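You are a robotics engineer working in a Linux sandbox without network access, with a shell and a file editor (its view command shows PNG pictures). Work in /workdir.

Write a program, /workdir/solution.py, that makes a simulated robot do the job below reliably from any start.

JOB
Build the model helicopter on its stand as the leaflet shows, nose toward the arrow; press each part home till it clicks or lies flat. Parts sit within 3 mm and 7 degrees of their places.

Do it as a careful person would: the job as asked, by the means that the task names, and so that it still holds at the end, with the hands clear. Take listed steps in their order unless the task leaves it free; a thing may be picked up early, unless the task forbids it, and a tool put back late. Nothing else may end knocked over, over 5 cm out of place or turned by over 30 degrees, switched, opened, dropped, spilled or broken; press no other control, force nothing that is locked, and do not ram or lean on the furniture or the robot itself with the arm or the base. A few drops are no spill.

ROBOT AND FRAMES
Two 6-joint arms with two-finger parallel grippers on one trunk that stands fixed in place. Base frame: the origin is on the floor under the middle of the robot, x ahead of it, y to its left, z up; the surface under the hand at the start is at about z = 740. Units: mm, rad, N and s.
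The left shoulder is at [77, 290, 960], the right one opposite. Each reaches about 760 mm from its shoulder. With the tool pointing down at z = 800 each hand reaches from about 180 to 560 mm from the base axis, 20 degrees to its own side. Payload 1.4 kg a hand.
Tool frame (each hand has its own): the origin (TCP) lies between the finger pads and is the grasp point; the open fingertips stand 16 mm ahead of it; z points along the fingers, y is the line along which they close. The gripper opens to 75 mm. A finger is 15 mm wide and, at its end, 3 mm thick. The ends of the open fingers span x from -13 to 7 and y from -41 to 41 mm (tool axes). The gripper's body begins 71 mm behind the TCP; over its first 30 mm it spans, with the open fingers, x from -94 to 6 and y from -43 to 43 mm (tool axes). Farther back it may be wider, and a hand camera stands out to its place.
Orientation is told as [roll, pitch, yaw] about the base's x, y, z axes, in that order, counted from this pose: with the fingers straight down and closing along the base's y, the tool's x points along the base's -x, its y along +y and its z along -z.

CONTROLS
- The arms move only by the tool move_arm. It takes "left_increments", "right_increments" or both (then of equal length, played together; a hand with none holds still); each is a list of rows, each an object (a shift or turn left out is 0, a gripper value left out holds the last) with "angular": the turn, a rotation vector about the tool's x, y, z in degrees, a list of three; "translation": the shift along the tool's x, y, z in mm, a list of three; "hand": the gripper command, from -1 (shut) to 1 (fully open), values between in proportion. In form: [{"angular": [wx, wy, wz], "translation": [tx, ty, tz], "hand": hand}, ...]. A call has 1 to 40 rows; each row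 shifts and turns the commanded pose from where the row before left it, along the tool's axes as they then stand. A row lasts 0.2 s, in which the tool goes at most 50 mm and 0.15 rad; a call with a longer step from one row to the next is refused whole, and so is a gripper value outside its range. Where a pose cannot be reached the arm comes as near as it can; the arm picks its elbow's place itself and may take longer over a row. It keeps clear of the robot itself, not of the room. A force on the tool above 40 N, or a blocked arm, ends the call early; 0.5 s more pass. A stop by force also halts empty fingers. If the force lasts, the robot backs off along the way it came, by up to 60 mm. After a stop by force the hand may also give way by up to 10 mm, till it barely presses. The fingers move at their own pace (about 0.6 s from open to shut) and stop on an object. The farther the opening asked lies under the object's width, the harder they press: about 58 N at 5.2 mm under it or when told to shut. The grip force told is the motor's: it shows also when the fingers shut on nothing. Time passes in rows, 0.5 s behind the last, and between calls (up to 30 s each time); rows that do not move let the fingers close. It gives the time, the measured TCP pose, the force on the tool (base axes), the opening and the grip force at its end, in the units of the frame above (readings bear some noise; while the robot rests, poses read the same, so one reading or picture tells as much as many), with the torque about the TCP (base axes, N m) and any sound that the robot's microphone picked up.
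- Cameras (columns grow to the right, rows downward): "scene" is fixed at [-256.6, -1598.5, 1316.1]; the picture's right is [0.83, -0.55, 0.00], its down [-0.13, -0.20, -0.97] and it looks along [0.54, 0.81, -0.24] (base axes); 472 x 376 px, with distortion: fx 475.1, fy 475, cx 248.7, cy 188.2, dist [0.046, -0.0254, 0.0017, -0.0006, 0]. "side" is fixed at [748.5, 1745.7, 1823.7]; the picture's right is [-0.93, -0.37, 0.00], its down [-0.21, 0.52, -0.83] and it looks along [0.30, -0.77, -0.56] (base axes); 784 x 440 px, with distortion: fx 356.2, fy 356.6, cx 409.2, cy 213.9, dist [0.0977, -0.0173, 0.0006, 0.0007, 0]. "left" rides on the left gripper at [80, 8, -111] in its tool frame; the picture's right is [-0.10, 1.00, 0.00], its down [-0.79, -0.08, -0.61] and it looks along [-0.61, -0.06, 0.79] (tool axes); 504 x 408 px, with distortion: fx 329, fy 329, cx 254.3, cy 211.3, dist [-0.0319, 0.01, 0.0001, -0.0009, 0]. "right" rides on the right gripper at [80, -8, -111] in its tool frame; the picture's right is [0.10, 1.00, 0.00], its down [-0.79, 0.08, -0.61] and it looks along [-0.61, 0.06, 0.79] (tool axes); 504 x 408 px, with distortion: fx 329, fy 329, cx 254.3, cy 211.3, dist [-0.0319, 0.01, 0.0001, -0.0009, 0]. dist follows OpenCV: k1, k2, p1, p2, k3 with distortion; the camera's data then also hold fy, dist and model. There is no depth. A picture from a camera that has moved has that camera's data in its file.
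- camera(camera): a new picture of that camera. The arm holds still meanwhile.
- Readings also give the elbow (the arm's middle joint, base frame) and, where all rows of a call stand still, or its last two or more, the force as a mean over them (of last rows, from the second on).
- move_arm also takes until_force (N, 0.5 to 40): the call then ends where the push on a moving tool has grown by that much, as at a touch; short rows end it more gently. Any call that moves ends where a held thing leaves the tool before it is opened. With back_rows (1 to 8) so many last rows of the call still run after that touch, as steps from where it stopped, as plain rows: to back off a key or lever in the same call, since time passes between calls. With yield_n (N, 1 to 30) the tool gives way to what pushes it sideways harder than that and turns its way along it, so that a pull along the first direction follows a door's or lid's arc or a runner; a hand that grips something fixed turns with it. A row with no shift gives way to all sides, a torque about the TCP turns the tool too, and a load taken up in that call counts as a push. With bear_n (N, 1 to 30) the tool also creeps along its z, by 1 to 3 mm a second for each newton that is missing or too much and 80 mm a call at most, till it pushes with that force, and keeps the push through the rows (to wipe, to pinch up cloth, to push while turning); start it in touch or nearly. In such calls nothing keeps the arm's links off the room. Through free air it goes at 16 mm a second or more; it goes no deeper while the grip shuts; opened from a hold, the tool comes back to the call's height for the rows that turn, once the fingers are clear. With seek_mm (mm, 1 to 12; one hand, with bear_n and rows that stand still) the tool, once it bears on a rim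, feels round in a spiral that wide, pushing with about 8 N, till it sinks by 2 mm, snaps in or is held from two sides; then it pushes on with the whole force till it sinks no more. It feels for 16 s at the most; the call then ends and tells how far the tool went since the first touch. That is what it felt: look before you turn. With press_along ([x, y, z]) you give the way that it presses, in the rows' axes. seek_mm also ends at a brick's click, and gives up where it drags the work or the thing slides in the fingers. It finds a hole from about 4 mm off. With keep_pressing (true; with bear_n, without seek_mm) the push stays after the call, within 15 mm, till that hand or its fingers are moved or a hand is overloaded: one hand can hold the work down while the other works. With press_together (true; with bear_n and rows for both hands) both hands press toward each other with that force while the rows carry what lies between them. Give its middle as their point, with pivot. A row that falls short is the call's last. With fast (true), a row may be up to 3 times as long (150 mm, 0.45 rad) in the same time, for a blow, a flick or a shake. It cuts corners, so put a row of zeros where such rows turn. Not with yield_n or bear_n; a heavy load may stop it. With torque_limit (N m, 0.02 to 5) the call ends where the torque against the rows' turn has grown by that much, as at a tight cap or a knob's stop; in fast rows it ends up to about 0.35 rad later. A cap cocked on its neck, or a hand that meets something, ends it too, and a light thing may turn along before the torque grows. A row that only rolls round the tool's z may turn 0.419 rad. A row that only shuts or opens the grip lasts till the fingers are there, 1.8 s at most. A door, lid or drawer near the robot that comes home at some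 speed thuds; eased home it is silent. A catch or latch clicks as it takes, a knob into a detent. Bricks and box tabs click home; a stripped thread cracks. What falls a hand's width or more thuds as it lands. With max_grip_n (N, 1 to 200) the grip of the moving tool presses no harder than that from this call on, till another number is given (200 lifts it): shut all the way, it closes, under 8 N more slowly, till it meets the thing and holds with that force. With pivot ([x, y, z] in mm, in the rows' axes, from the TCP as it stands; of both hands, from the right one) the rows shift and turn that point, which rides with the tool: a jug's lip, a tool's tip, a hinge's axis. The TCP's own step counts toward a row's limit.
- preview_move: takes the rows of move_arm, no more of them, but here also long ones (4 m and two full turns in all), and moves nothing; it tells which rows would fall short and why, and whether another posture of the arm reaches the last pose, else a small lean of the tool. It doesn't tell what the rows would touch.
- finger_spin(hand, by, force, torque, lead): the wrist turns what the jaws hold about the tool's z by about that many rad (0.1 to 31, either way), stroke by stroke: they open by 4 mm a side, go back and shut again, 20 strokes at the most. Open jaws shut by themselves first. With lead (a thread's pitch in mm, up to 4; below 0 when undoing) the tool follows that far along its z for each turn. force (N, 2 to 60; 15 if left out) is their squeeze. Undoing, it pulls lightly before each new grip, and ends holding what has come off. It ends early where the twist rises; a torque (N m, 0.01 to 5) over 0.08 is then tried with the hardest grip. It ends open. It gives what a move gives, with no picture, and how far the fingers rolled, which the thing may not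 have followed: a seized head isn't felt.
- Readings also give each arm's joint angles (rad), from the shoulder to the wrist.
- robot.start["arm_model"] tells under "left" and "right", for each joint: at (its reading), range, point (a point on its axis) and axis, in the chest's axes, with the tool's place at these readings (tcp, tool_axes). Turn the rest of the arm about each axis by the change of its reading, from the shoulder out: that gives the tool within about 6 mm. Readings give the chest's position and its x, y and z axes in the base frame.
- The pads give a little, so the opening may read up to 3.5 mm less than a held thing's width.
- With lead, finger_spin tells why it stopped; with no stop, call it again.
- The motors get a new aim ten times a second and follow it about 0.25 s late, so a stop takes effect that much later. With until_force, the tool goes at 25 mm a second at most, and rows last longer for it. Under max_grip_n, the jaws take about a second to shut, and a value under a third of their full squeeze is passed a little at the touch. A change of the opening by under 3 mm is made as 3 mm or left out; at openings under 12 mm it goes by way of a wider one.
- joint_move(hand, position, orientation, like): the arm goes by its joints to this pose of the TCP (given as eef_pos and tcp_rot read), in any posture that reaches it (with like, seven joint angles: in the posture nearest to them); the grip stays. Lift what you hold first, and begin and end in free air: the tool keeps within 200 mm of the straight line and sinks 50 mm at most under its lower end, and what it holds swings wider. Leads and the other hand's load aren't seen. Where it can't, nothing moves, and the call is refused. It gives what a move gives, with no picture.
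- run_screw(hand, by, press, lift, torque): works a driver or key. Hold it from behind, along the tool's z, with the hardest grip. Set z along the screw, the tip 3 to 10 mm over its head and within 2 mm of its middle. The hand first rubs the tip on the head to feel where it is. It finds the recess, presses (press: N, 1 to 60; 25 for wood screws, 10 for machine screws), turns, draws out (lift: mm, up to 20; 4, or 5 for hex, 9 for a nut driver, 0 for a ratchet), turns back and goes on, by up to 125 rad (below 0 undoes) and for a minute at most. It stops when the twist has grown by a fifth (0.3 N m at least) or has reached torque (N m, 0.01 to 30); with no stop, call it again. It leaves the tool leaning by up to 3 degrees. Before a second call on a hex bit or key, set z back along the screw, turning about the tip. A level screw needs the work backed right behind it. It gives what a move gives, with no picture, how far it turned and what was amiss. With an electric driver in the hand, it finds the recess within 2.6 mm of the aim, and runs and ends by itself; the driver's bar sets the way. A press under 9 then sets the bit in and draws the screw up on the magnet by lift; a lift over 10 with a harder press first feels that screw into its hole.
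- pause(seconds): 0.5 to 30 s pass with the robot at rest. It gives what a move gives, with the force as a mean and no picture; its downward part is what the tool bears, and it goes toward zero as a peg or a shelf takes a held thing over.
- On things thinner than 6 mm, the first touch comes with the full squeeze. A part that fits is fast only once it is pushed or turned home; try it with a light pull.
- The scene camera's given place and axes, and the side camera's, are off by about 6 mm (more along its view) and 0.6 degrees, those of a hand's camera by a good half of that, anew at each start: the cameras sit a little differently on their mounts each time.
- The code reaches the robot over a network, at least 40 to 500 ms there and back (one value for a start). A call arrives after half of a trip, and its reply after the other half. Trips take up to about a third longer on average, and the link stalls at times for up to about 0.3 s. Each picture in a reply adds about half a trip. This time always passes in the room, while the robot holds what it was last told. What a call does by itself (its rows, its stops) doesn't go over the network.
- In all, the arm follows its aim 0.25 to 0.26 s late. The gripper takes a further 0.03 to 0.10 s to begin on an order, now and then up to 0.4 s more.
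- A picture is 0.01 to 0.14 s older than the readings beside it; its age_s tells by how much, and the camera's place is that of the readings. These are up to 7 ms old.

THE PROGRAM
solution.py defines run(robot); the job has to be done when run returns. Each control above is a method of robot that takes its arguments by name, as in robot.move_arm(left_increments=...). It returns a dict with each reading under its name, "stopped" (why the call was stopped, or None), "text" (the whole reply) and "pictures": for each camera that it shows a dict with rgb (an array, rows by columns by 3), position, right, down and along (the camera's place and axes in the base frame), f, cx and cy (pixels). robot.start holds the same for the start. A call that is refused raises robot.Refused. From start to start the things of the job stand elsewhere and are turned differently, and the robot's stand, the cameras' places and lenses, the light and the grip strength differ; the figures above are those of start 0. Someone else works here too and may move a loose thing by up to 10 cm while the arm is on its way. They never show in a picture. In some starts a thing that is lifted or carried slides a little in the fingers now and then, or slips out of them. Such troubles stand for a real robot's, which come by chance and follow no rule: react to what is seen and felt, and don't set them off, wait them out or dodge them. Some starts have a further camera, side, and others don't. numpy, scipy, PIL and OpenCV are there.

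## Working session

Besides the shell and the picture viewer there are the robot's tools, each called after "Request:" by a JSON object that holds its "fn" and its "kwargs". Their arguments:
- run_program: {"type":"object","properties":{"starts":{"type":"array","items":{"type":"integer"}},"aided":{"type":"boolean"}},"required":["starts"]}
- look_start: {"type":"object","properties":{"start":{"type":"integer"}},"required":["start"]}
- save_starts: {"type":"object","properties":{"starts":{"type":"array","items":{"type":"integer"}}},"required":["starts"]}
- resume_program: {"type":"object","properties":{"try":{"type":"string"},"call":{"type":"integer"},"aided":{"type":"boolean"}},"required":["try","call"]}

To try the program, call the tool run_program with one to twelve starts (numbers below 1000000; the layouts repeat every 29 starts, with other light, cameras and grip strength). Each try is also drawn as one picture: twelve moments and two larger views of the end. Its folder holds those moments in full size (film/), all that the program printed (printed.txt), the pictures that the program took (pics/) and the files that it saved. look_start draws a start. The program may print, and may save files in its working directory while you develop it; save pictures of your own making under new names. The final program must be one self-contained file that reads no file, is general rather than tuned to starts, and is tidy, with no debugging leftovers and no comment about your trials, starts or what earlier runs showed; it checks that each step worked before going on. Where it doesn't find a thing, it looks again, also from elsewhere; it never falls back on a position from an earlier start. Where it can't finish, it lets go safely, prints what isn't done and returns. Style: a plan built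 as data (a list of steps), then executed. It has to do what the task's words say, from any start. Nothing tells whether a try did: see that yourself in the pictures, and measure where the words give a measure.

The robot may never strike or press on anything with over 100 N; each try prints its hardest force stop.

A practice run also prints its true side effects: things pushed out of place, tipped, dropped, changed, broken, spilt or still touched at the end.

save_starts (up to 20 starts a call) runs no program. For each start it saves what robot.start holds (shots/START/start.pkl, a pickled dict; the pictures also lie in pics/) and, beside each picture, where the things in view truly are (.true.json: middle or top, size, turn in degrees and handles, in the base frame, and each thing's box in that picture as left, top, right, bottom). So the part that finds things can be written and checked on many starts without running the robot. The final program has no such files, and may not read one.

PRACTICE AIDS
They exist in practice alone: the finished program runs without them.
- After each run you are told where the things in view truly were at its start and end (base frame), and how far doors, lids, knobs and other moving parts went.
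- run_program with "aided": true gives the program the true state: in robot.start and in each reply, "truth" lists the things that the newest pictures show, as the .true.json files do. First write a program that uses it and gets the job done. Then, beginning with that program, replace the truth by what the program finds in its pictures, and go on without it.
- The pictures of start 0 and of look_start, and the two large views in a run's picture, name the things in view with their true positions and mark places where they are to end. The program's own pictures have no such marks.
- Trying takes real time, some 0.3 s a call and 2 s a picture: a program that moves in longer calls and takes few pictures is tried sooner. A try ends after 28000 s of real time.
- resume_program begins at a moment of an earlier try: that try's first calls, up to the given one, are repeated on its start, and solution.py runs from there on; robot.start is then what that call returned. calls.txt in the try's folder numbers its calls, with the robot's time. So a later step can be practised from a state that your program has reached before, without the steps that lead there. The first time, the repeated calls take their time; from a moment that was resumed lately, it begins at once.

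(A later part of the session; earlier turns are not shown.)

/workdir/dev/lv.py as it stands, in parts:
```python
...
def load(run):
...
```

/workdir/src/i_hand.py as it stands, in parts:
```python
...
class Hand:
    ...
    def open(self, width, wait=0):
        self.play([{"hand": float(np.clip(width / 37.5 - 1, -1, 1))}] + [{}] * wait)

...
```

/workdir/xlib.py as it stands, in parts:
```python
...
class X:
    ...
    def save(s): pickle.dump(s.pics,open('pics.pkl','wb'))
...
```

View /workdir/v/f152b.png

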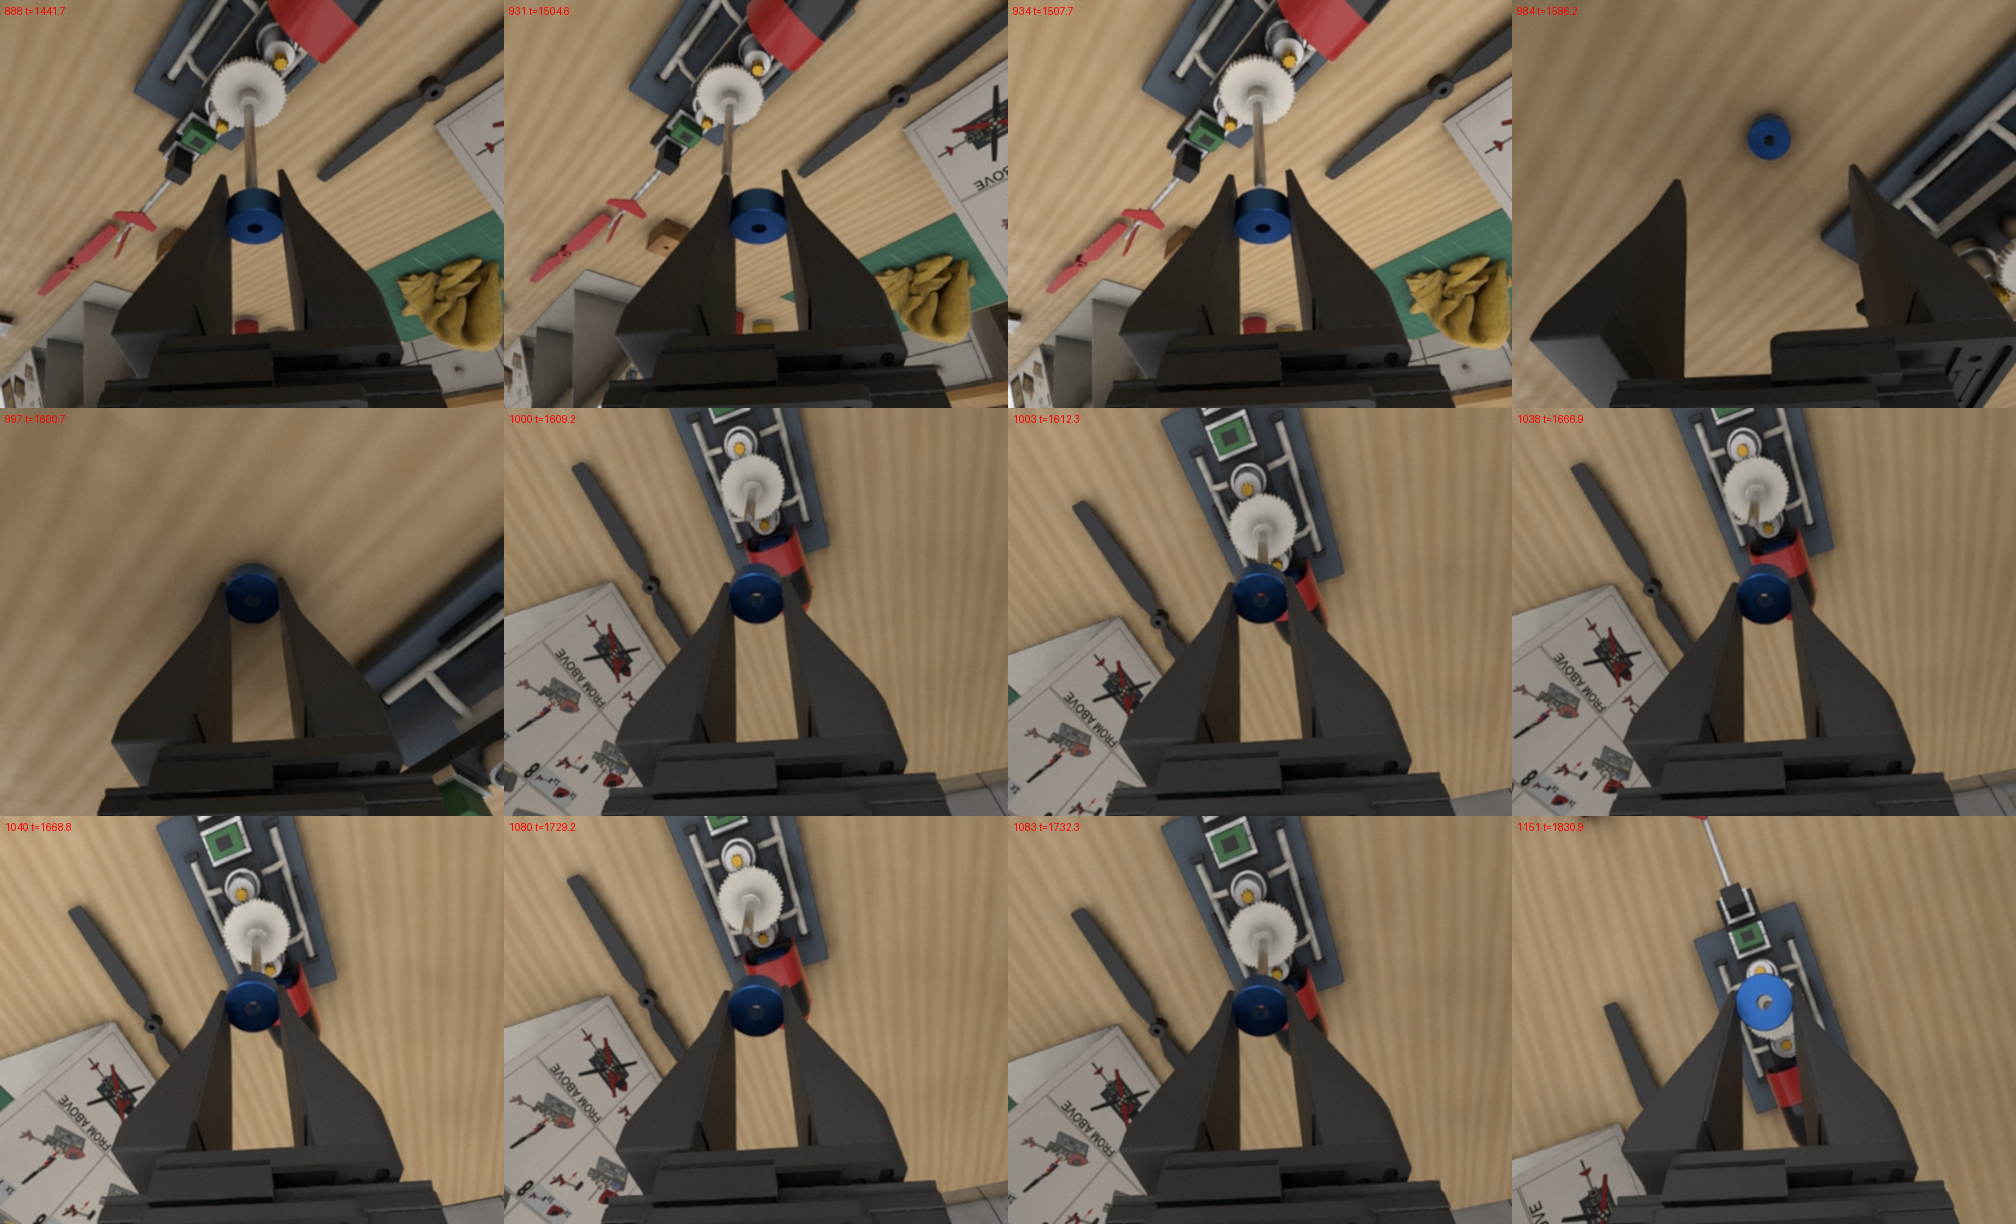

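```bash
cd /workdir && cat src/k_job.py
```

```text
from j_fitting import *
# ---------------------------------------------------------------- looking round

# Tool poses (x, y, z, heading, lean) from which the left hand overlooks its half of the table; the right mirrors them.
OVERLOOKS = [(240, 130, 980, 0, 0), (390, 110, 970, 0, 0), (490, 110, 950, -10, 12), (435, 375, 950, 10, 18),
             (390, 430, 970, 0, 0), (240, 440, 980, 0, 0)]
PATCHES = [(330, 100), (510, 100), (690, 100), (690, 340), (510, 380), (330, 380)]
SEARCH_ORDER = [[FRAME], [GEAR], [CANOPY], [UPPER_ROTOR], [LOWER_ROTOR], [BLOCK, BLOCK_WITH_SHAFT], [SHAFT], [TAIL],
                [BATTERY], [FLYBAR], [MOTOR], [MOTOR], [RECEIVER], [SWASHPLATE], [SPACER]]


def most_unlike(postures, first, count):
    """So many postures that differ as much as they can, beginning at a share of the list."""
    chosen = postures[int(first * len(postures)):][:1]
    while len(chosen) < min(count, len(postures)):
        chosen.append(max(postures, key=lambda q: norm(np.array(chosen) - q).min()))
    return chosen


class Scout:
    """Moves the hands' cameras about to find things."""

    def __init__(self, robot):
        self.world, self.dice = World(), np.random.default_rng(0)
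        self.cal, self.sight = self.world.cal, Sight(self.world)
        self.hands = {side: Hand(robot, side, self.world) for side in SIDE}

    def use(self, side):
        """One hand at work, with the other out of its way."""
        for hand in self.hands.values():
            if hand.side != side:
                hand.park()
        return self.hands[side]

    def sides(self):
        """The two sides, first that of the hand which is at work."""
        return sorted(SIDE, key=lambda side: self.hands[side].parked)

    def visit(self, hand, postures, openings=repeat(75)):
        """Pictures from those of these postures that the hand can get to."""
        for q, opening in zip(postures, openings):
            if hand.gap(q, opening) > 12:
                try:
                    self.use(hand.side).travel(self.cal.tool(hand.side, q), opening)
                except Trouble:
                    log("cannot visit")  # DEV
                    continue
                yield hand.picture()

    def overlook(self, hand, places):
        s = SIDE[hand.side]
        tools = [pose(rz(s * heading * DEG) @ ry(-lean * DEG) @ FINGERS_DOWN, (x, s * y, z))
                 for x, y, z, heading, lean in places]
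        return list(self.visit(hand, map(hand.posture, tools)))

    def viewpoints(self, hand, point, distances):
        """Postures from which the hand's camera has a point in plain view, the steepest views first."""
        mount, toward = self.cal.mount(hand.side), point - shoulder(hand.side)
        sight = mount[:3, :3] @ (0, -0.25, 0.97)
        tools = []
        for lean, heading, distance in product((-10, -25, 5, -40, 20, 35, 50), np.arange(-100, 101, 20), distances):
            R = rz(np.arctan2(toward[1], toward[0]) + heading * DEG) @ ry(-lean * DEG) @ FINGERS_DOWN
            tools.append(pose(R, point - R @ (mount[:3, 3] + distance * sight)))
        tools = np.array(tools)
        points = hull_points(tools, 75.0)
        good = points[..., 2].min(1) > self.world.safe_height - 5
        good &= self.world.crowding(points) + self.world.strain(hand.side, tools) < 1.2
        return [q for q in self.cal.reading(hand.side, tools[good])[0] if hand.gap(q, 75) > 20]

    def circle(self, hand, point, distances=(200, 260)):
        """Two pictures of a point from different sides."""
        postures = self.viewpoints(hand, point, distances)
        return self.visit(hand, most_unlike(postures[:len(postures) // 2 + 2], self.dice.random(), 2))

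    def views(self, hand, point):
        """A picture from where the hand is, then others of a point, as far as they are asked for."""
        yield hand.picture()
        yield from self.circle(hand, point)

    def calibrate(self, hand):
        """Looks at the stand from many sides, and at the fingers at several openings."""
        postures = self.viewpoints(hand, self.world.stand.T[:3, 3], (260, 320))
        if len(postures) < 15:
            postures += self.viewpoints(hand, self.world.stand.T[:3, 3], (370, 420))
        postures = sorted(most_unlike(postures, 0.3, 6), key=lambda q: q[5])
        for picture in self.visit(hand, postures, (75, 50, 26, 12, 50, 75)):
            self.sight.learn_mount(picture)
            self.sight.measure(picture, self.world.stand)

    def survey(self):
        """Finds the stand, learns the arms' errors on it, and finds the parts."""
        pictures = []
        for hand in self.hands.values():
            own = self.overlook(hand, OVERLOOKS[::-1])
            hand.table = table_colour([picture.rgb for picture in own])
            for picture in own:
                picture.table = hand.table
            self.sight.learn_mount(own[0])
            if not self.world.stand:
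                self.sight.find_model(own)
            pictures += own
        if not self.world.stand and not self.look_round(self.sight.find_model):
            raise Trouble("the stand is nowhere to be seen")
        self.sight.map_ground(pictures, 115)
        for side in self.sides():
            self.calibrate(self.hands[side])
        for kinds in SEARCH_ORDER:
            if kinds != [SHAFT] or not self.world.loose(SHAFT):
                self.sight.find(kinds, pictures)
        self.sight.map_ground(pictures, 35)
        self.world.safe_height = TABLE + 65

    def look_round(self, finds):
        """Looks over the whole table, then at each patch of it, till a search of the pictures succeeds."""
        pictures = []
        for side in self.sides():
            pictures += self.overlook(self.hands[side], OVERLOOKS)
            if finds(pictures):
                return True
        return any(finds(list(self.circle(self.hands[side], np.array([x, SIDE[side] * y, TABLE]), (260, 320))))
                   for side, (x, y) in product(self.sides(), PATCHES))

    def look_near(self, hand, kind, point):
        """Looks for a part near a point, from ever more sides; gives it if it is found."""
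        pictures = []
        for picture in self.views(hand, np.r_[point[:2], TABLE]):
            pictures.append(picture)
            found = self.sight.find([kind], pictures, point, 130, tumbled=True, least=0.55 - 0.1 * len(pictures))
            if found:
                return found

    def confirm(self, hand, part):
        """Where the hand sees a loose part, or None if that is not near its place; then it is looked for nearby."""
        before = part.T
        for picture in self.views(hand, move(before, part.kind.shape.middle)):
            if self.sight.shows(picture, part):
                break
            log("hidden")  # DEV
        seen = self.sight.locate(picture, part)
        if seen is not None and part.kind.alike(before, seen):
            return part.kind.nearest(seen, before)
        log("not there")  # DEV
        self.world.things.remove(part)
        found = self.sight.find([part.kind], [picture], before[:3, 3], 130, tumbled=True)
        if found and part.kind.alike(before, found.T):
            self.world.things[-1] = part
            return part.kind.nearest(found.T, before)
        self.world.illusions.append(part)
        if not found:
            self.look_near(hand, part.kind, before[:3, 3])


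# ---------------------------------------------------------------- the job

class Builder(Scout):
    """Carries out the steps of the plan."""

    def __init__(self, robot):
        super().__init__(robot)
        self.early_moves_left, self.refits_left = dict.fromkeys(PLAN, 4), dict.fromkeys(PLAN, 2)
        self.sought_in_vain, self.unchecked = set(), []

    def holder(self):
        return next((hand for hand in self.hands.values() if hand.held), None)

    def approach(self, side, part, tool):
        """Goes over a tool pose at a part, looking from high and then from low.

        Gives how the pose is to be corrected, or None if the part is not there or turns out to be beyond reach.
        """
        hand, before, above = self.use(side), part.T, backed(tool, HOVER)
        for place in hand.stages(above):
            hand.travel(place, hand.widest(above) or 25)
            seen = self.confirm(hand, part)
            if seen is None:
                return None
        if self.cal.reading(side, seen @ inv(before) @ tool)[1] < 0:
            log("beyond reach")  # DEV
            self.world.blocked.append((side, tool))
            return None
        if norm(hand.miss(above)) > 15:
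            hand.travel(above, hand.widest(above) or 25)
        return seen @ inv(before)

    def push(self, part, push):
        hand, correction = self.hands[push.side], self.approach(push.side, part, push.tool)
        if correction is not None:
            hand.open(0)
            if hand.reach(correction @ push.tool):
                hand.line(correction @ push.end, 4, until_force=12)
            log("pushed", hand.miss(correction @ push.end), hand.stopped)  # DEV
            hand.retreat()
            self.world.things.remove(part)
            self.look_near(hand, part.kind, push.after[:3, 3])

    def take(self, step, part, pick):
        hand, correction = self.hands[pick.side], self.approach(pick.side, part, pick.tool)
        if correction is None:
            return
        pick.tool, pick.part = correction @ pick.tool, correction @ pick.part
        hand.open(pick.opening)
        if hand.reach(pick.tool):
            hand.shut()
            log("shut", hand.miss(pick.tool), "width", hand.opening, pick.width, hand.force)  # DEV
            hand.held = self.sight.measure_grip(hand.picture(), step, part, pick)
        if hand.held:
            self.world.things.remove(part)
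            hand.line(lifted(hand.T, max(HOVER, part.sunk + 18)))
        else:
            log("missed", hand.miss(pick.tool), hand.opening, hand.force)  # DEV
            self.world.mishaps.append((part.kind, pick.grip))
            self.world.illusions.append(part)
            mistaken = pick.width < hand.opening < pick.opening - 3 and not part.sunk
            hand.open(pick.opening)
            hand.retreat()
            if mistaken:
                self.world.things.remove(part)
                self.look_near(hand, part.kind, part.T[:3, 3])
            else:
                self.confirm(hand, part)

    def carry(self, hand, T):
        """Brings the held part to a tool pose; gives a picture from there if the part still sits about as it did."""
        held, before = hand.held, hand.held.grip
        for _ in range(2):
            pictures = []
            for goal in (hand.beside(T), T):
                self.use(hand.side).travel(goal)
                pictures.append(hand.picture())
            if hand.opening < held.width - 4.5:
                raise Dropped("the fingers are empty")
            quality = self.sight.follow_grip(pictures[1].shared_with(pictures[0]), held)
            if quality > 0.45:
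                break
        if hand.opening < 0.3 and not quality:
            raise Dropped("the fingers are empty")
        change = held.kind.offset(inv(before), inv(held.grip))
        return pictures[1] if norm(change[:3]) < 6 * DEG and norm(change[3:]) < 5 else None

    def leave(self, pick):
        """Puts the held part down on the table."""
        hand = self.hands[pick.side]
        if self.carry(hand, lifted(pick.tool, 20)):
            self.set_down(hand, pick.part, pick.station.T, pick.opening - pick.width)

    def set_down(self, hand, T, rest, margin):
        """Lowers the held part to a pose on the table and lets go; then looks for it where it should come to rest."""
        held, part, tool = hand.held, Thing(hand.held.kind, rest), T @ hand.held.grip
        hand.line(lifted(tool, 9))
        hand.lower(tool, -9)
        hand.relax()
        log("set down", hand.miss(tool), hand.stopped, hand.force)  # DEV
        hand.release(margin)
        self.world.things.append(part)
        hand.retreat()
        if self.confirm(hand, part) is None:
            self.world.mishaps.append((held.kind, held.planned))

    def put_back(self):
        """Puts the held part down where it was taken from."""
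        hand = self.holder()
        held = hand.held
        self.world.mishaps.append((held.kind, held.planned))
        self.use(hand.side).travel(lifted(held.origin @ held.grip, HOVER + 10))
        self.set_down(hand, held.origin, held.origin, TAKE_MARGIN)

    def seat(self, step, pick):
        """Makes one try at putting the held part into its seat; after three, it has to be taken anew."""
        hand, world = self.hands[pick.side], self.world
        held, picture = hand.held, self.carry(hand, lifted(pick.tool, step.entry + 12))
        if not picture:
            return
        model = self.sight.fit_model(picture)
        if model.quality < GOOD_FIT and not held.stand_checked:
            log("stand?")  # DEV
            held.stand_checked = True
            self.look_round(self.sight.find_model)
            return
        seat = step.kind.nearest(self.sight.spot(picture, model, world.fitted_part(step.host)) @ step.seat, pick.part)
        if norm((seat - pick.part)[:3, 3]) > 10 and norm((seat - world.seat(step))[:3, 3]) < 8:
            return
        fitting = Fitting(hand, step, seat)
        with suppress(Dropped):
            if not fitting.complete(reach=2.5 + held.tries):
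                fitting.withdraw()
                held.tries += 1
                self.unchecked = [part for part in world.fitted if part.kind is step.covers and fitting.pressed]
                if held.tries == 3 or self.unchecked:
                    world.mishaps.append((step.kind, held.planned))
                    held.fits = False
                return
            if step.host is STAND:
                self.make_room(hand)
        hand.release(LEAVE_MARGIN)
        hand.retreat()
        part = world.build(step)
        if not (step.clicks and world.clicks > fitting.clicks):
            self.inspect(part)

    def make_room(self, hand):
        """Slides a stand that is too near to the robot a little away, by the part that has just clicked into it."""
        stand, place, before = self.world.stand, self.world.roomier_place(), hand.T
        if place is not None:
            hand.drag(place @ inv(stand.T) @ before)
            slide = stand.freedom().T @ untwist(inv(stand.T) @ hand.T @ inv(before) @ stand.T)
            log("dragged", slide / (DEG, 1, 1), hand.force)  # DEV
            self.world.set_stand(Thing(STAND, stand.T @ twist(stand.freedom() @ slide)))
            for thing in self.world.things:
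                thing.later = None

    def misplacement(self, part, rise):
        """How far a fitted part is off its place, by the first picture that shows it; None if none does."""
        pictures = self.views(self.hands[self.sides()[0]], move(part.T, part.kind.shape.middle))
        offsets = (self.sight.misplacement(picture, part, rise) for picture in pictures)
        return next((offset for offset in offsets if offset is not None), None)

    def inspect(self, part):
        """Looks at a fitted part that has not clicked; one that is missing or sits badly counts as loose again."""
        world, step, offset = self.world, part.step, self.misplacement(part, part.step.entry)
        if offset is None:
            log("missing")  # DEV
            world.unbuild(part)
        elif (step.clicks or offset[5] > 3.5 or norm(offset[:3]) > 5.5 * DEG) and self.refits_left[step]:
            log("refit")  # DEV
            self.refits_left[step] -= 1
            world.unbuild(part)
            world.things.append(Thing(step.kind, part.T @ twist(offset), sunk=max(1, step.entry - offset[5])))

    def take_stock(self):
        """Checks fitted parts that may have been disturbed, and looks for parts that are lost."""
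        world = self.world
        while self.unchecked:
            self.inspect(self.unchecked.pop())
        for kind in world.missing():
            needed_now = kind is world.todo()[0].kind and not world.loose(kind)
            if needed_now or kind not in self.sought_in_vain:
                log("search", kind.name)  # DEV
                if not self.look_round(lambda pictures: self.sight.find([kind], pictures, tumbled=True)):
                    self.sought_in_vain.add(kind)
                    if needed_now:
                        raise Trouble("the %s is nowhere to be seen" % kind.name)

    def cost_after(self, steps, step, part):
        """The cost of bringing a loose part to its seat once some other steps are done."""
        return Planner(self.world.after(steps, part), step, part).solve()[0]

    def early_moves(self):
        """The later parts that the growing model would shut in, each with the cost and the moves that fetch it now."""
        world, todo = self.world, self.world.todo()
        for i, step in enumerate(todo[1:], 1):
            if not self.early_moves_left[step] or any(other.kind is step.kind for other in todo[i + 1:]):
                continue
            for part in world.loose(step.kind):
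                if part.later is None:
                    part.later = self.cost_after(todo[:i], step, part)
                if part.later > 15:
                    cost, moves = Planner(world, step, part).solve()
                    if cost < part.later - 1.5 and (
                            cost < 17 or i == 1 or cost < self.cost_after(todo[:1], step, part) - 0.3):
                        yield cost, moves, step, part

    def next_moves(self):
        """What to do next: a step, its loose part if none is held, and the moves that bring that to its seat."""
        if self.holder():
            held = self.holder().held
            return held.step, None, Planner(self.world, held.step, held=held).solve()[1]
        self.take_stock()
        step, ways = self.world.todo()[0], list(self.early_moves())
        ways = ways or [(*Planner(self.world, step, part).solve(), step, part) for part in self.world.loose(step.kind)]
        _, moves, chosen, part = min(ways, key=lambda way: way[0])
        self.early_moves_left[chosen] -= chosen is not step
        return chosen, part, moves

    def act(self, step, part, moves):
        """Makes the first of the moves."""
        log("==", step.kind.name, describe(moves))  # DEV
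        if not moves and not part:
            self.put_back()
        elif not moves:
            self.world.things.remove(part)
            self.world.illusions.append(part)
            raise Trouble("no way was found to bring the %s to its place" % step.kind.name)
        elif isinstance(moves[0], Push):
            self.push(part, moves[0])
        elif part:
            self.take(step, part, moves[0])
        elif moves[0].station.seat:
            self.seat(step, moves[0])
        else:
            self.leave(moves[0])

    def do(self, step):
        """Works till the step's part is home."""
        troubles = 0
        for _ in range(40):
            if step in self.world.done():
                return
            checkpoint(self)  # DEV
            try:
                self.act(*self.next_moves())
            except Dropped:
                log("DROPPED")  # DEV
                hand = self.holder()
                held, hand.held = hand.held, None
                self.look_near(hand, held.kind, (hand.T @ inv(held.grip))[:3, 3])
            except Trouble as trouble:
                log("TROUBLE", trouble)  # DEV
                troubles += 1
                if troubles > 6:
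                    raise
        raise Trouble("the %s would not go into its place" % step.kind.name)

    def swing(self, rotor):
        swing = Swing(self.world, rotor)
        log("== swing", rotor.kind.name, rotor.turn / DEG, swing.cost)  # DEV
        if np.isinf(swing.cost):
            raise Trouble("no way was found to turn the %s" % rotor.kind.name)
        hand = self.use(swing.side)
        hand.travel(backed(rotor.T @ swing.arc[0], HOVER), swing.OPENING)
        picture = hand.picture()
        tools = self.sight.spot(picture, self.sight.fit_model(picture), rotor) @ swing.arc
        if hand.reach(tools[0]):
            hand.open(swing.width + 5)
            hand.follow([hand.posture(T) for T in tools[1:]], 5)
            hand.home_in(tools[-1], 1.2, 3)
            log("swung", hand.miss(tools[-1]), hand.force)  # DEV
            hand.open(swing.OPENING)
            rotor.place = rotor.place @ swing.arc[-1] @ inv(swing.arc[0])
        hand.retreat()

    def align_rotors(self):
        """Spins rotors that were brushed round on the shaft back to their places; the lower takes the upper along."""
        if self.world.todo(): return  # DEV
        rotors = [self.world.fitted_part(kind) for kind in ROTORS]
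        for _ in range(10):
            checkpoint(self)  # DEV
            for rotor in rotors:
                offset = self.misplacement(rotor, 0)
                rotor.place = rotor.place if offset is None else rotor.place @ pose(rz(offset[2]))
            log("rotors", np.array([rotor.turn / DEG for rotor in rotors]))  # DEV
            astray = [rotor for rotor in rotors if abs(rotor.turn) > 3.5 * DEG]
            if not astray:
                return
            try:
                self.swing(astray[0])
            except Trouble as trouble:
                print("While turning a rotor:", trouble)

    def stand_clear(self):
        """Puts down what is still held and parks both hands."""
        for action in [self.put_back] * bool(self.holder()) + [self.hands[side].park for side in self.sides()]:
            try:
                action()
            except (Trouble, Dropped) as trouble:
                print("While standing clear:", trouble)

    def undone(self):
        """What is still to be done, in words."""
        loose = self.world.clicks < sum(step.clicks for step in self.world.done())
        astray = [part for part in self.world.fitted if abs(part.turn) > 7 * DEG]
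        return (["fit the " + step.kind.name for step in self.world.todo()]
                + ["press home a part that has not clicked"] * loose
                + ["turn the %s to its place" % part.kind.name for part in astray])


def describe(moves):  # DEV
    lean = lambda T: '%+d' % (np.degrees(np.arccos(min(1, -T[2, 2]))) * (-1 if T[2, 0] > 0 else 1)) + ('/t%d' % np.degrees(np.arcsin(T[2, 1])) if abs(T[2, 1]) > .05 else '')  # DEV
    return ' '.join('PUSH:' + a.side[0] + lean(a.tool) + '@%d' % norm((a.end - a.tool)[:3, 3]) if isinstance(a, Push) else a.side[0] + lean(a.tool) + ('s%d' % (a.skew / DEG) if a.skew else '') + 'w%d' % a.width for a in moves)  # DEV


def run(robot):
    robot, Builder = Counter(robot), begin  # DEV
    builder = Builder(robot)
    try:
        builder.survey()
        for step in PLAN:
            if PLAN.index(step) >= STEPS: break  # DEV
            builder.do(step)
        builder.align_rotors()
    except Trouble as trouble:
        print("Stopped:", trouble)
    except Exception:  # DEV
        import traceback; traceback.print_exc(file=__import__("sys").stdout)  # DEV
    builder.stand_clear()
    print("Not done: " + "; ".join(builder.undone()) if builder.undone() else "The helicopter is built.")
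    finish()  # DEV
```

```bash
cd /workdir && grep -n "clicks" src/*.py | grep -v "^src/k_job\|^src/j_fit"; sed -n '/^PLAN/,/^)/p;/^PLAN/,/^]/p' src/c_parts.py | head -60; ls runs/049_start152/film
```

```text
src/c_parts.py:218:    """A part, the part it goes on, its seat there, how far above the seat the two first meet, and whether it clicks.
src/c_parts.py:223:    def __init__(self, kind, host, seat, entry, clicks, turn=0, covers=None):
src/c_parts.py:224:        self.kind, self.host, self.entry, self.clicks, self.covers = kind, host, entry, clicks, covers
src/c_parts.py:229:    Step(GEAR, STAND, (0, 0, 12), entry=7, clicks=True),
src/c_parts.py:230:    Step(FRAME, GEAR, (-5, 0, 28), entry=6, clicks=True),
src/c_parts.py:231:    Step(MOTOR, FRAME, (-24, 0, 8), entry=9.5, clicks=True),
src/c_parts.py:232:    Step(MOTOR, FRAME, (34, 0, 8), entry=9.5, clicks=True),
src/c_parts.py:233:    Step(RECEIVER, FRAME, (65.5, 0, 8), entry=5, clicks=True),
src/c_parts.py:234:    Step(BATTERY, FRAME, (-68.8, 0, 8), entry=5, clicks=False),
src/c_parts.py:235:    Step(SHAFT, FRAME, (5, 0, 12), entry=24, clicks=True),
src/c_parts.py:236:    Step(CANOPY, FRAME, (-87.2, 0, 8), entry=18, clicks=True, covers=BATTERY),
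src/c_parts.py:237:    Step(TAIL, FRAME, (94.1, 0, 8), entry=8, clicks=True),
src/c_parts.py:238:    Step(SWASHPLATE, SHAFT, (0, 0, 40), entry=67, clicks=False),
src/c_parts.py:239:    Step(LOWER_ROTOR, SHAFT, (0, 0, 52), entry=55, clicks=False, turn=57),
src/c_parts.py:240:    Step(SPACER, SHAFT, (0, 0, 66), entry=41, clicks=False),
src/c_parts.py:241:    Step(UPPER_ROTOR, SHAFT, (0, 0, 84), entry=23, clicks=False, turn=-29),
src/c_parts.py:242:    Step(FLYBAR, SHAFT, (0, 0, 98), entry=9, clicks=True, covers=UPPER_ROTOR),
src/f_world.py:59:        self.clicks, self.mishaps, self.blocked, self.illusions = 0, [], [], []
src/i_hand.py:35:        self.world.clicks += heard.count("snap") - heard.count("pop")
PLAN = [
PLAN = [
    Step(GEAR, STAND, (0, 0, 12), entry=7, clicks=True),
    Step(GEAR, STAND, (0, 0, 12), entry=7, clicks=True),
    Step(FRAME, GEAR, (-5, 0, 28), entry=6, clicks=True),
    Step(FRAME, GEAR, (-5, 0, 28), entry=6, clicks=True),
    Step(MOTOR, FRAME, (-24, 0, 8), entry=9.5, clicks=True),
    Step(MOTOR, FRAME, (-24, 0, 8), entry=9.5, clicks=True),
    Step(MOTOR, FRAME, (34, 0, 8), entry=9.5, clicks=True),
    Step(MOTOR, FRAME, (34, 0, 8), entry=9.5, clicks=True),
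    Step(RECEIVER, FRAME, (65.5, 0, 8), entry=5, clicks=True),
    Step(RECEIVER, FRAME, (65.5, 0, 8), entry=5, clicks=True),
    Step(BATTERY, FRAME, (-68.8, 0, 8), entry=5, clicks=False),
    Step(BATTERY, FRAME, (-68.8, 0, 8), entry=5, clicks=False),
    Step(SHAFT, FRAME, (5, 0, 12), entry=24, clicks=True),
    Step(SHAFT, FRAME, (5, 0, 12), entry=24, clicks=True),
    Step(CANOPY, FRAME, (-87.2, 0, 8), entry=18, clicks=True, covers=BATTERY),
    Step(CANOPY, FRAME, (-87.2, 0, 8), entry=18, clicks=True, covers=BATTERY),
    Step(TAIL, FRAME, (94.1, 0, 8), entry=8, clicks=True),
    Step(TAIL, FRAME, (94.1, 0, 8), entry=8, clicks=True),
    Step(SWASHPLATE, SHAFT, (0, 0, 40), entry=67, clicks=False),
    Step(SWASHPLATE, SHAFT, (0, 0, 40), entry=67, clicks=False),
    Step(LOWER_ROTOR, SHAFT, (0, 0, 52), entry=55, clicks=False, turn=57),
    Step(LOWER_ROTOR, SHAFT, (0, 0, 52), entry=55, clicks=False, turn=57),
    Step(SPACER, SHAFT, (0, 0, 66), entry=41, clicks=False),
    Step(SPACER, SHAFT, (0, 0, 66), entry=41, clicks=False),
    Step(UPPER_ROTOR, SHAFT, (0, 0, 84), entry=23, clicks=False, turn=-29),
    Step(UPPER_ROTOR, SHAFT, (0, 0, 84), entry=23, clicks=False, turn=-29),
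    Step(FLYBAR, SHAFT, (0, 0, 98), entry=9, clicks=True, covers=UPPER_ROTOR),
    Step(FLYBAR, SHAFT, (0, 0, 98), entry=9, clicks=True, covers=UPPER_ROTOR),
]
]
ROTORS = (LOWER_ROTOR, UPPER_ROTOR)
SPINNING = ROTORS + (FLYBAR,)


def place_on_stand(step):
    host = next((other for other in PLAN if other.kind is step.host), None)
    return place_on_stand(host) @ step.seat if host else step.seat


@cache
def model_after(steps):
    """The stand with the parts of these steps as one thing: without those that spin, and the most striking first."""
    parts = [(STAND, np.eye(4))] + [(step.kind, place_on_stand(step)) for step in steps if step.kind not in SPINNING]
    parts.sort(key=lambda part: part[0] is not CANOPY)
    return Kind("model", [(move(T, corners), colour) for kind, T in parts for corners, colour in kind.shape.pieces])
00_0s.png
01_56s.png
02_179s.png
03_276s.png
04_433s.png
05_670s.png
06_1017s.png
07_1255s.png
08_1543s.png
09_1899s.png
10_2587s.png
11_2917s.png
```

View /workdir/runs/049_start152/film.png

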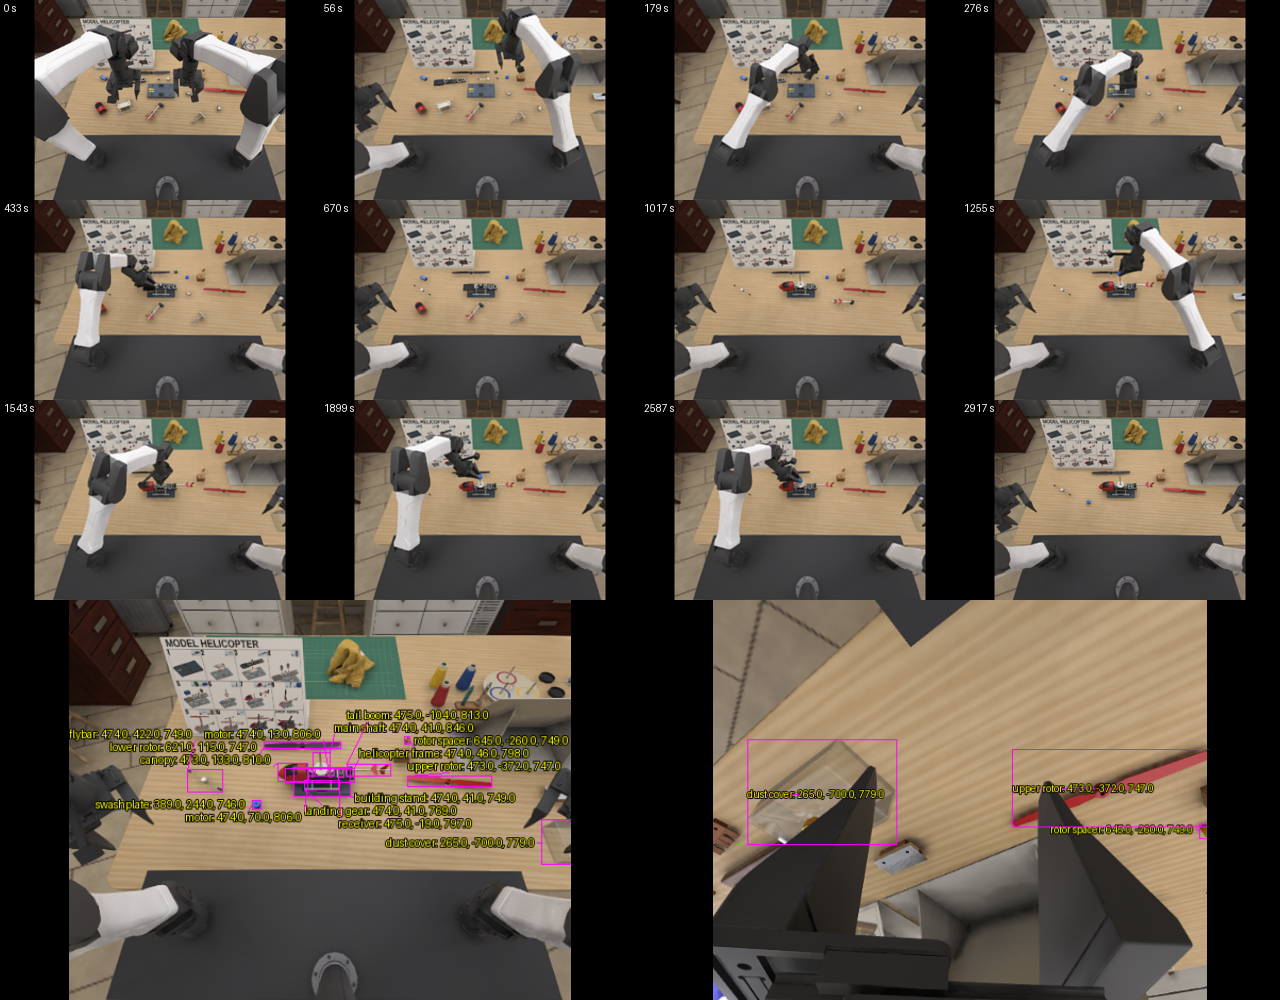

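```bash
cd /workdir && python - <<'E'
import pickle
from PIL import Image, ImageDraw
T,N=pickle.load(open('v/tn.pkl','rb'))
idx=list(range(24,118))
W,H=210,170
cols=10
im=Image.new('RGB',(W*cols,H*((len(idx)+cols-1)//cols)))
for k,i in enumerate(idx):
    a=Image.open(N[i][1]).convert('RGB').resize((W,H),Image.LANCZOS)
    d=ImageDraw.Draw(a); d.text((3,3),f"{i} t={T[i]:.0f} {N[i][1][-9:-4]}",fill=(255,255,0))
    im.paste(a,((k%cols)*W,(k//cols)*H))
im.save('v/f152c.png')
E
sed -n 1,140p src/i_hand.py
```

```text
from h_sight import *
# ---------------------------------------------------------------- moving a hand

PARKED = np.array([-0.7, -0.3, 2.0, 1.3, np.pi / 2, 0])
GRIP_FORCE, TOUCH = 40, 2.1
STIFFNESS = np.array([75, 75, 70, 10, 10, 8]) * 1000.0  # N mm / rad, joint by joint


class Trouble(Exception):
    """A move did not go as planned."""


class Dropped(Exception):
    """The part has left the fingers."""


class Hand:
    def __init__(self, robot, side, world):
        self.robot, self.side, self.world, self.cal = robot, side, world, world.cal
        self.held, self.parked, self.bias = None, False, np.zeros(6)
        self.table = table_colour([robot.start["pictures"][side]["rgb"]])
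        self.note(robot.start)
        self.aim = self.q

    def note(self, reply):
        side = self.side
        R = Rotation.from_euler("xyz", reply[side + "_tcp_rot"]).as_matrix() @ FINGERS_DOWN
        self.q = backward(side, pose(R, reply[side + "_eef_pos"]))[0] + self.bias
        joints = np.delete(reply[side + "_joint angles"], 2)
        self.tangled = joints[2] < 0.3 or np.abs(joints - self.q).max() > 0.6
        self.opening = max(0.0, reply[side + "_gripper_width"])
        self.force = np.array(reply.get(side + "_mean force", reply[side + "_contact_force"]))
        self.stopped, self.short = reply.get("stopped"), "out of reach" in reply["text"]
        heard = "".join(line for line in reply["text"].splitlines() if line.startswith("heard"))
        self.world.clicks += heard.count("snap") - heard.count("pop")
        CLOCK[0] = reply["time"]  # DEV
        for line in reply["text"].split("\n"):  # DEV
            if line and not line.startswith(("left_", "right_", "left joints", "right joints", "time", "chest", "head", "stops so far")): log("   >", line.replace("out of reach, approached as far as the arm can", "OOR")[:200].split("; the commanded")[0])  # DEV

    @property
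    def T(self):
        return self.cal.tool(self.side, self.q)

    def call(self, control, **arguments):
        try:
            self.note(control(**arguments))
        except self.robot.Refused as refusal:
            raise Trouble("a move was refused: %s" % refusal)
        if self.held and "left the tool" in (self.stopped or ""):
            raise Dropped("the part has left the fingers")

    def play(self, rows, **options):
        for first in range(0, len(rows), 40):
            self.call(self.robot.move_arm, **{self.side + "_increments": rows[first:first + 40]}, **options)
            if self.stopped or self.short:
                return

    def follow(self, postures, pace=45.0, start=None, wait=2, **options):
        """Goes in straight lines through the poses of these joint readings, by so many mm a row."""
        rows, last = [], forward(self.side, self.q if start is None else start)
        for goal in (forward(self.side, q) for q in postures):
            way, start = untwist(inv(last) @ goal), last
            count = int(max(norm(way[3:]) / pace, norm(way[:3]) / (0.0031 * pace))) + 1
            for i in range(count):
                step = untwist(inv(last) @ start @ twist(way * (i + 1) / count))
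                rows.append({"angular": (step[:3] / DEG).tolist(), "translation": step[3:].tolist()})
                last = last @ twist(step)
        self.parked = False
        self.play(rows + [{}] * wait, **options)
        self.aim = self.q if self.stopped else self.q - self.give(self.force) if self.short else postures[-1]

    def posture(self, T):
        return np.clip(self.cal.reading(self.side, T)[0], JOINT_LOW, JOINT_HIGH)

    def line(self, T, pace=12.0, **options):
        self.follow([self.posture(T)], pace, **options)

    def miss(self, T):
        return (T - self.T)[:3, 3]

    def home_in(self, T, across, upright):
        """Corrects for the joints' give until the tool is this near to a pose."""
        for _ in range(5):
            miss = self.miss(T)
            near = norm(miss[:2]) < across and abs(miss[2]) < upright and norm(untwist(inv(self.T) @ T)[:3]) < 0.8 * DEG
            if near or self.force[2] > 5:
                break
            self.line(lifted(T, -0.4 * miss[2]))

    def reach(self, T):
        """Brings the empty hand down from over a tool pose, in steps; tells whether nothing was in its way."""
        self.home_in(backed(T, HOVER), 1.5, 6)
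        for height in (20, 11, 3):
            if self.force[2] < 5:
                self.line(backed(T, height), 5)
        self.home_in(T, 1.2, 1.2)
        log("down", self.miss(T), self.stopped, self.force)  # DEV
        if self.force[2] > 5:
            self.line(backed(self.T, self.force[2] - 2))
        return norm(self.miss(T)) < 4.5

    def bodies(self, q, opening):
        T = self.cal.tool(self.side, q)
        return [(gripper(round(opening)), T)] + ([(self.held.kind.shape, T @ inv(self.held.grip))] if self.held else [])

    def outline(self, q, opening):
        bodies = self.bodies(q, opening)
        return np.vstack([move(T, shape.vertices) for shape, T in bodies] + [wrist_corners(self.side, bodies[0][1])])

    def gap(self, q, opening):
        return min(self.world.gap(shape, T, 22) for shape, T in self.bodies(q, opening))

    def raised(self, q, height, inward):
        """A posture like q with everything above a height, drawn toward the shoulder by a share of the rise."""
        T, rise = forward(self.side, q), max(0, height - self.outline(q, self.opening)[:, 2].min())
        back = unit((shoulder(self.side) - T[:3, 3]) * (1, 1, 0))
        q = backward(self.side, shift(*(rise * (UP + inward * back))) @ T, STRAIGHTEST)[0] if rise else q
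        return within_limits(q)

    def route(self, goal, opening):
        """Postures from here to a goal by way of two others: the lowest way that keeps clear of everything."""
        world, dice = self.world, np.random.default_rng(0)
        ends = [(forward(self.side, q)[:3, 3], self.gap(q, opening), self.outline(q, opening)[:, 2].min())
                for q in (self.q, goal)]
        crowding = max(world.crowding(self.outline(q, opening)) for q in (self.q, goal))
        least_leeway = np.minimum(leeway(self.side, self.q), leeway(self.side, goal)).clip(None, 0.12)

        def postures(corners):
            corners = [self.q, *corners, goal]
            return np.vstack([np.linspace(a, b, int(np.abs((b - a) * (1.6, 1.6, 1.3, 1, 1, 1)).max() / 0.075) + 2)[1:]
                              for a, b in zip(corners, corners[1:])])

        def cheaper(best, corners, cost):
            for q in postures(corners):
                if cost >= best[0]:
                    return best
                points, place = self.outline(q, opening), forward(self.side, q)[:3, 3]
                wanted = min([22] + [there + 0.15 * norm(place - end) - 1.5 for end, there, _ in ends])
                floor = min([world.safe_height - 12]
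                            + [low + 0.4 * norm((place - end)[:2]) - 4 for end, _, low in ends])
```

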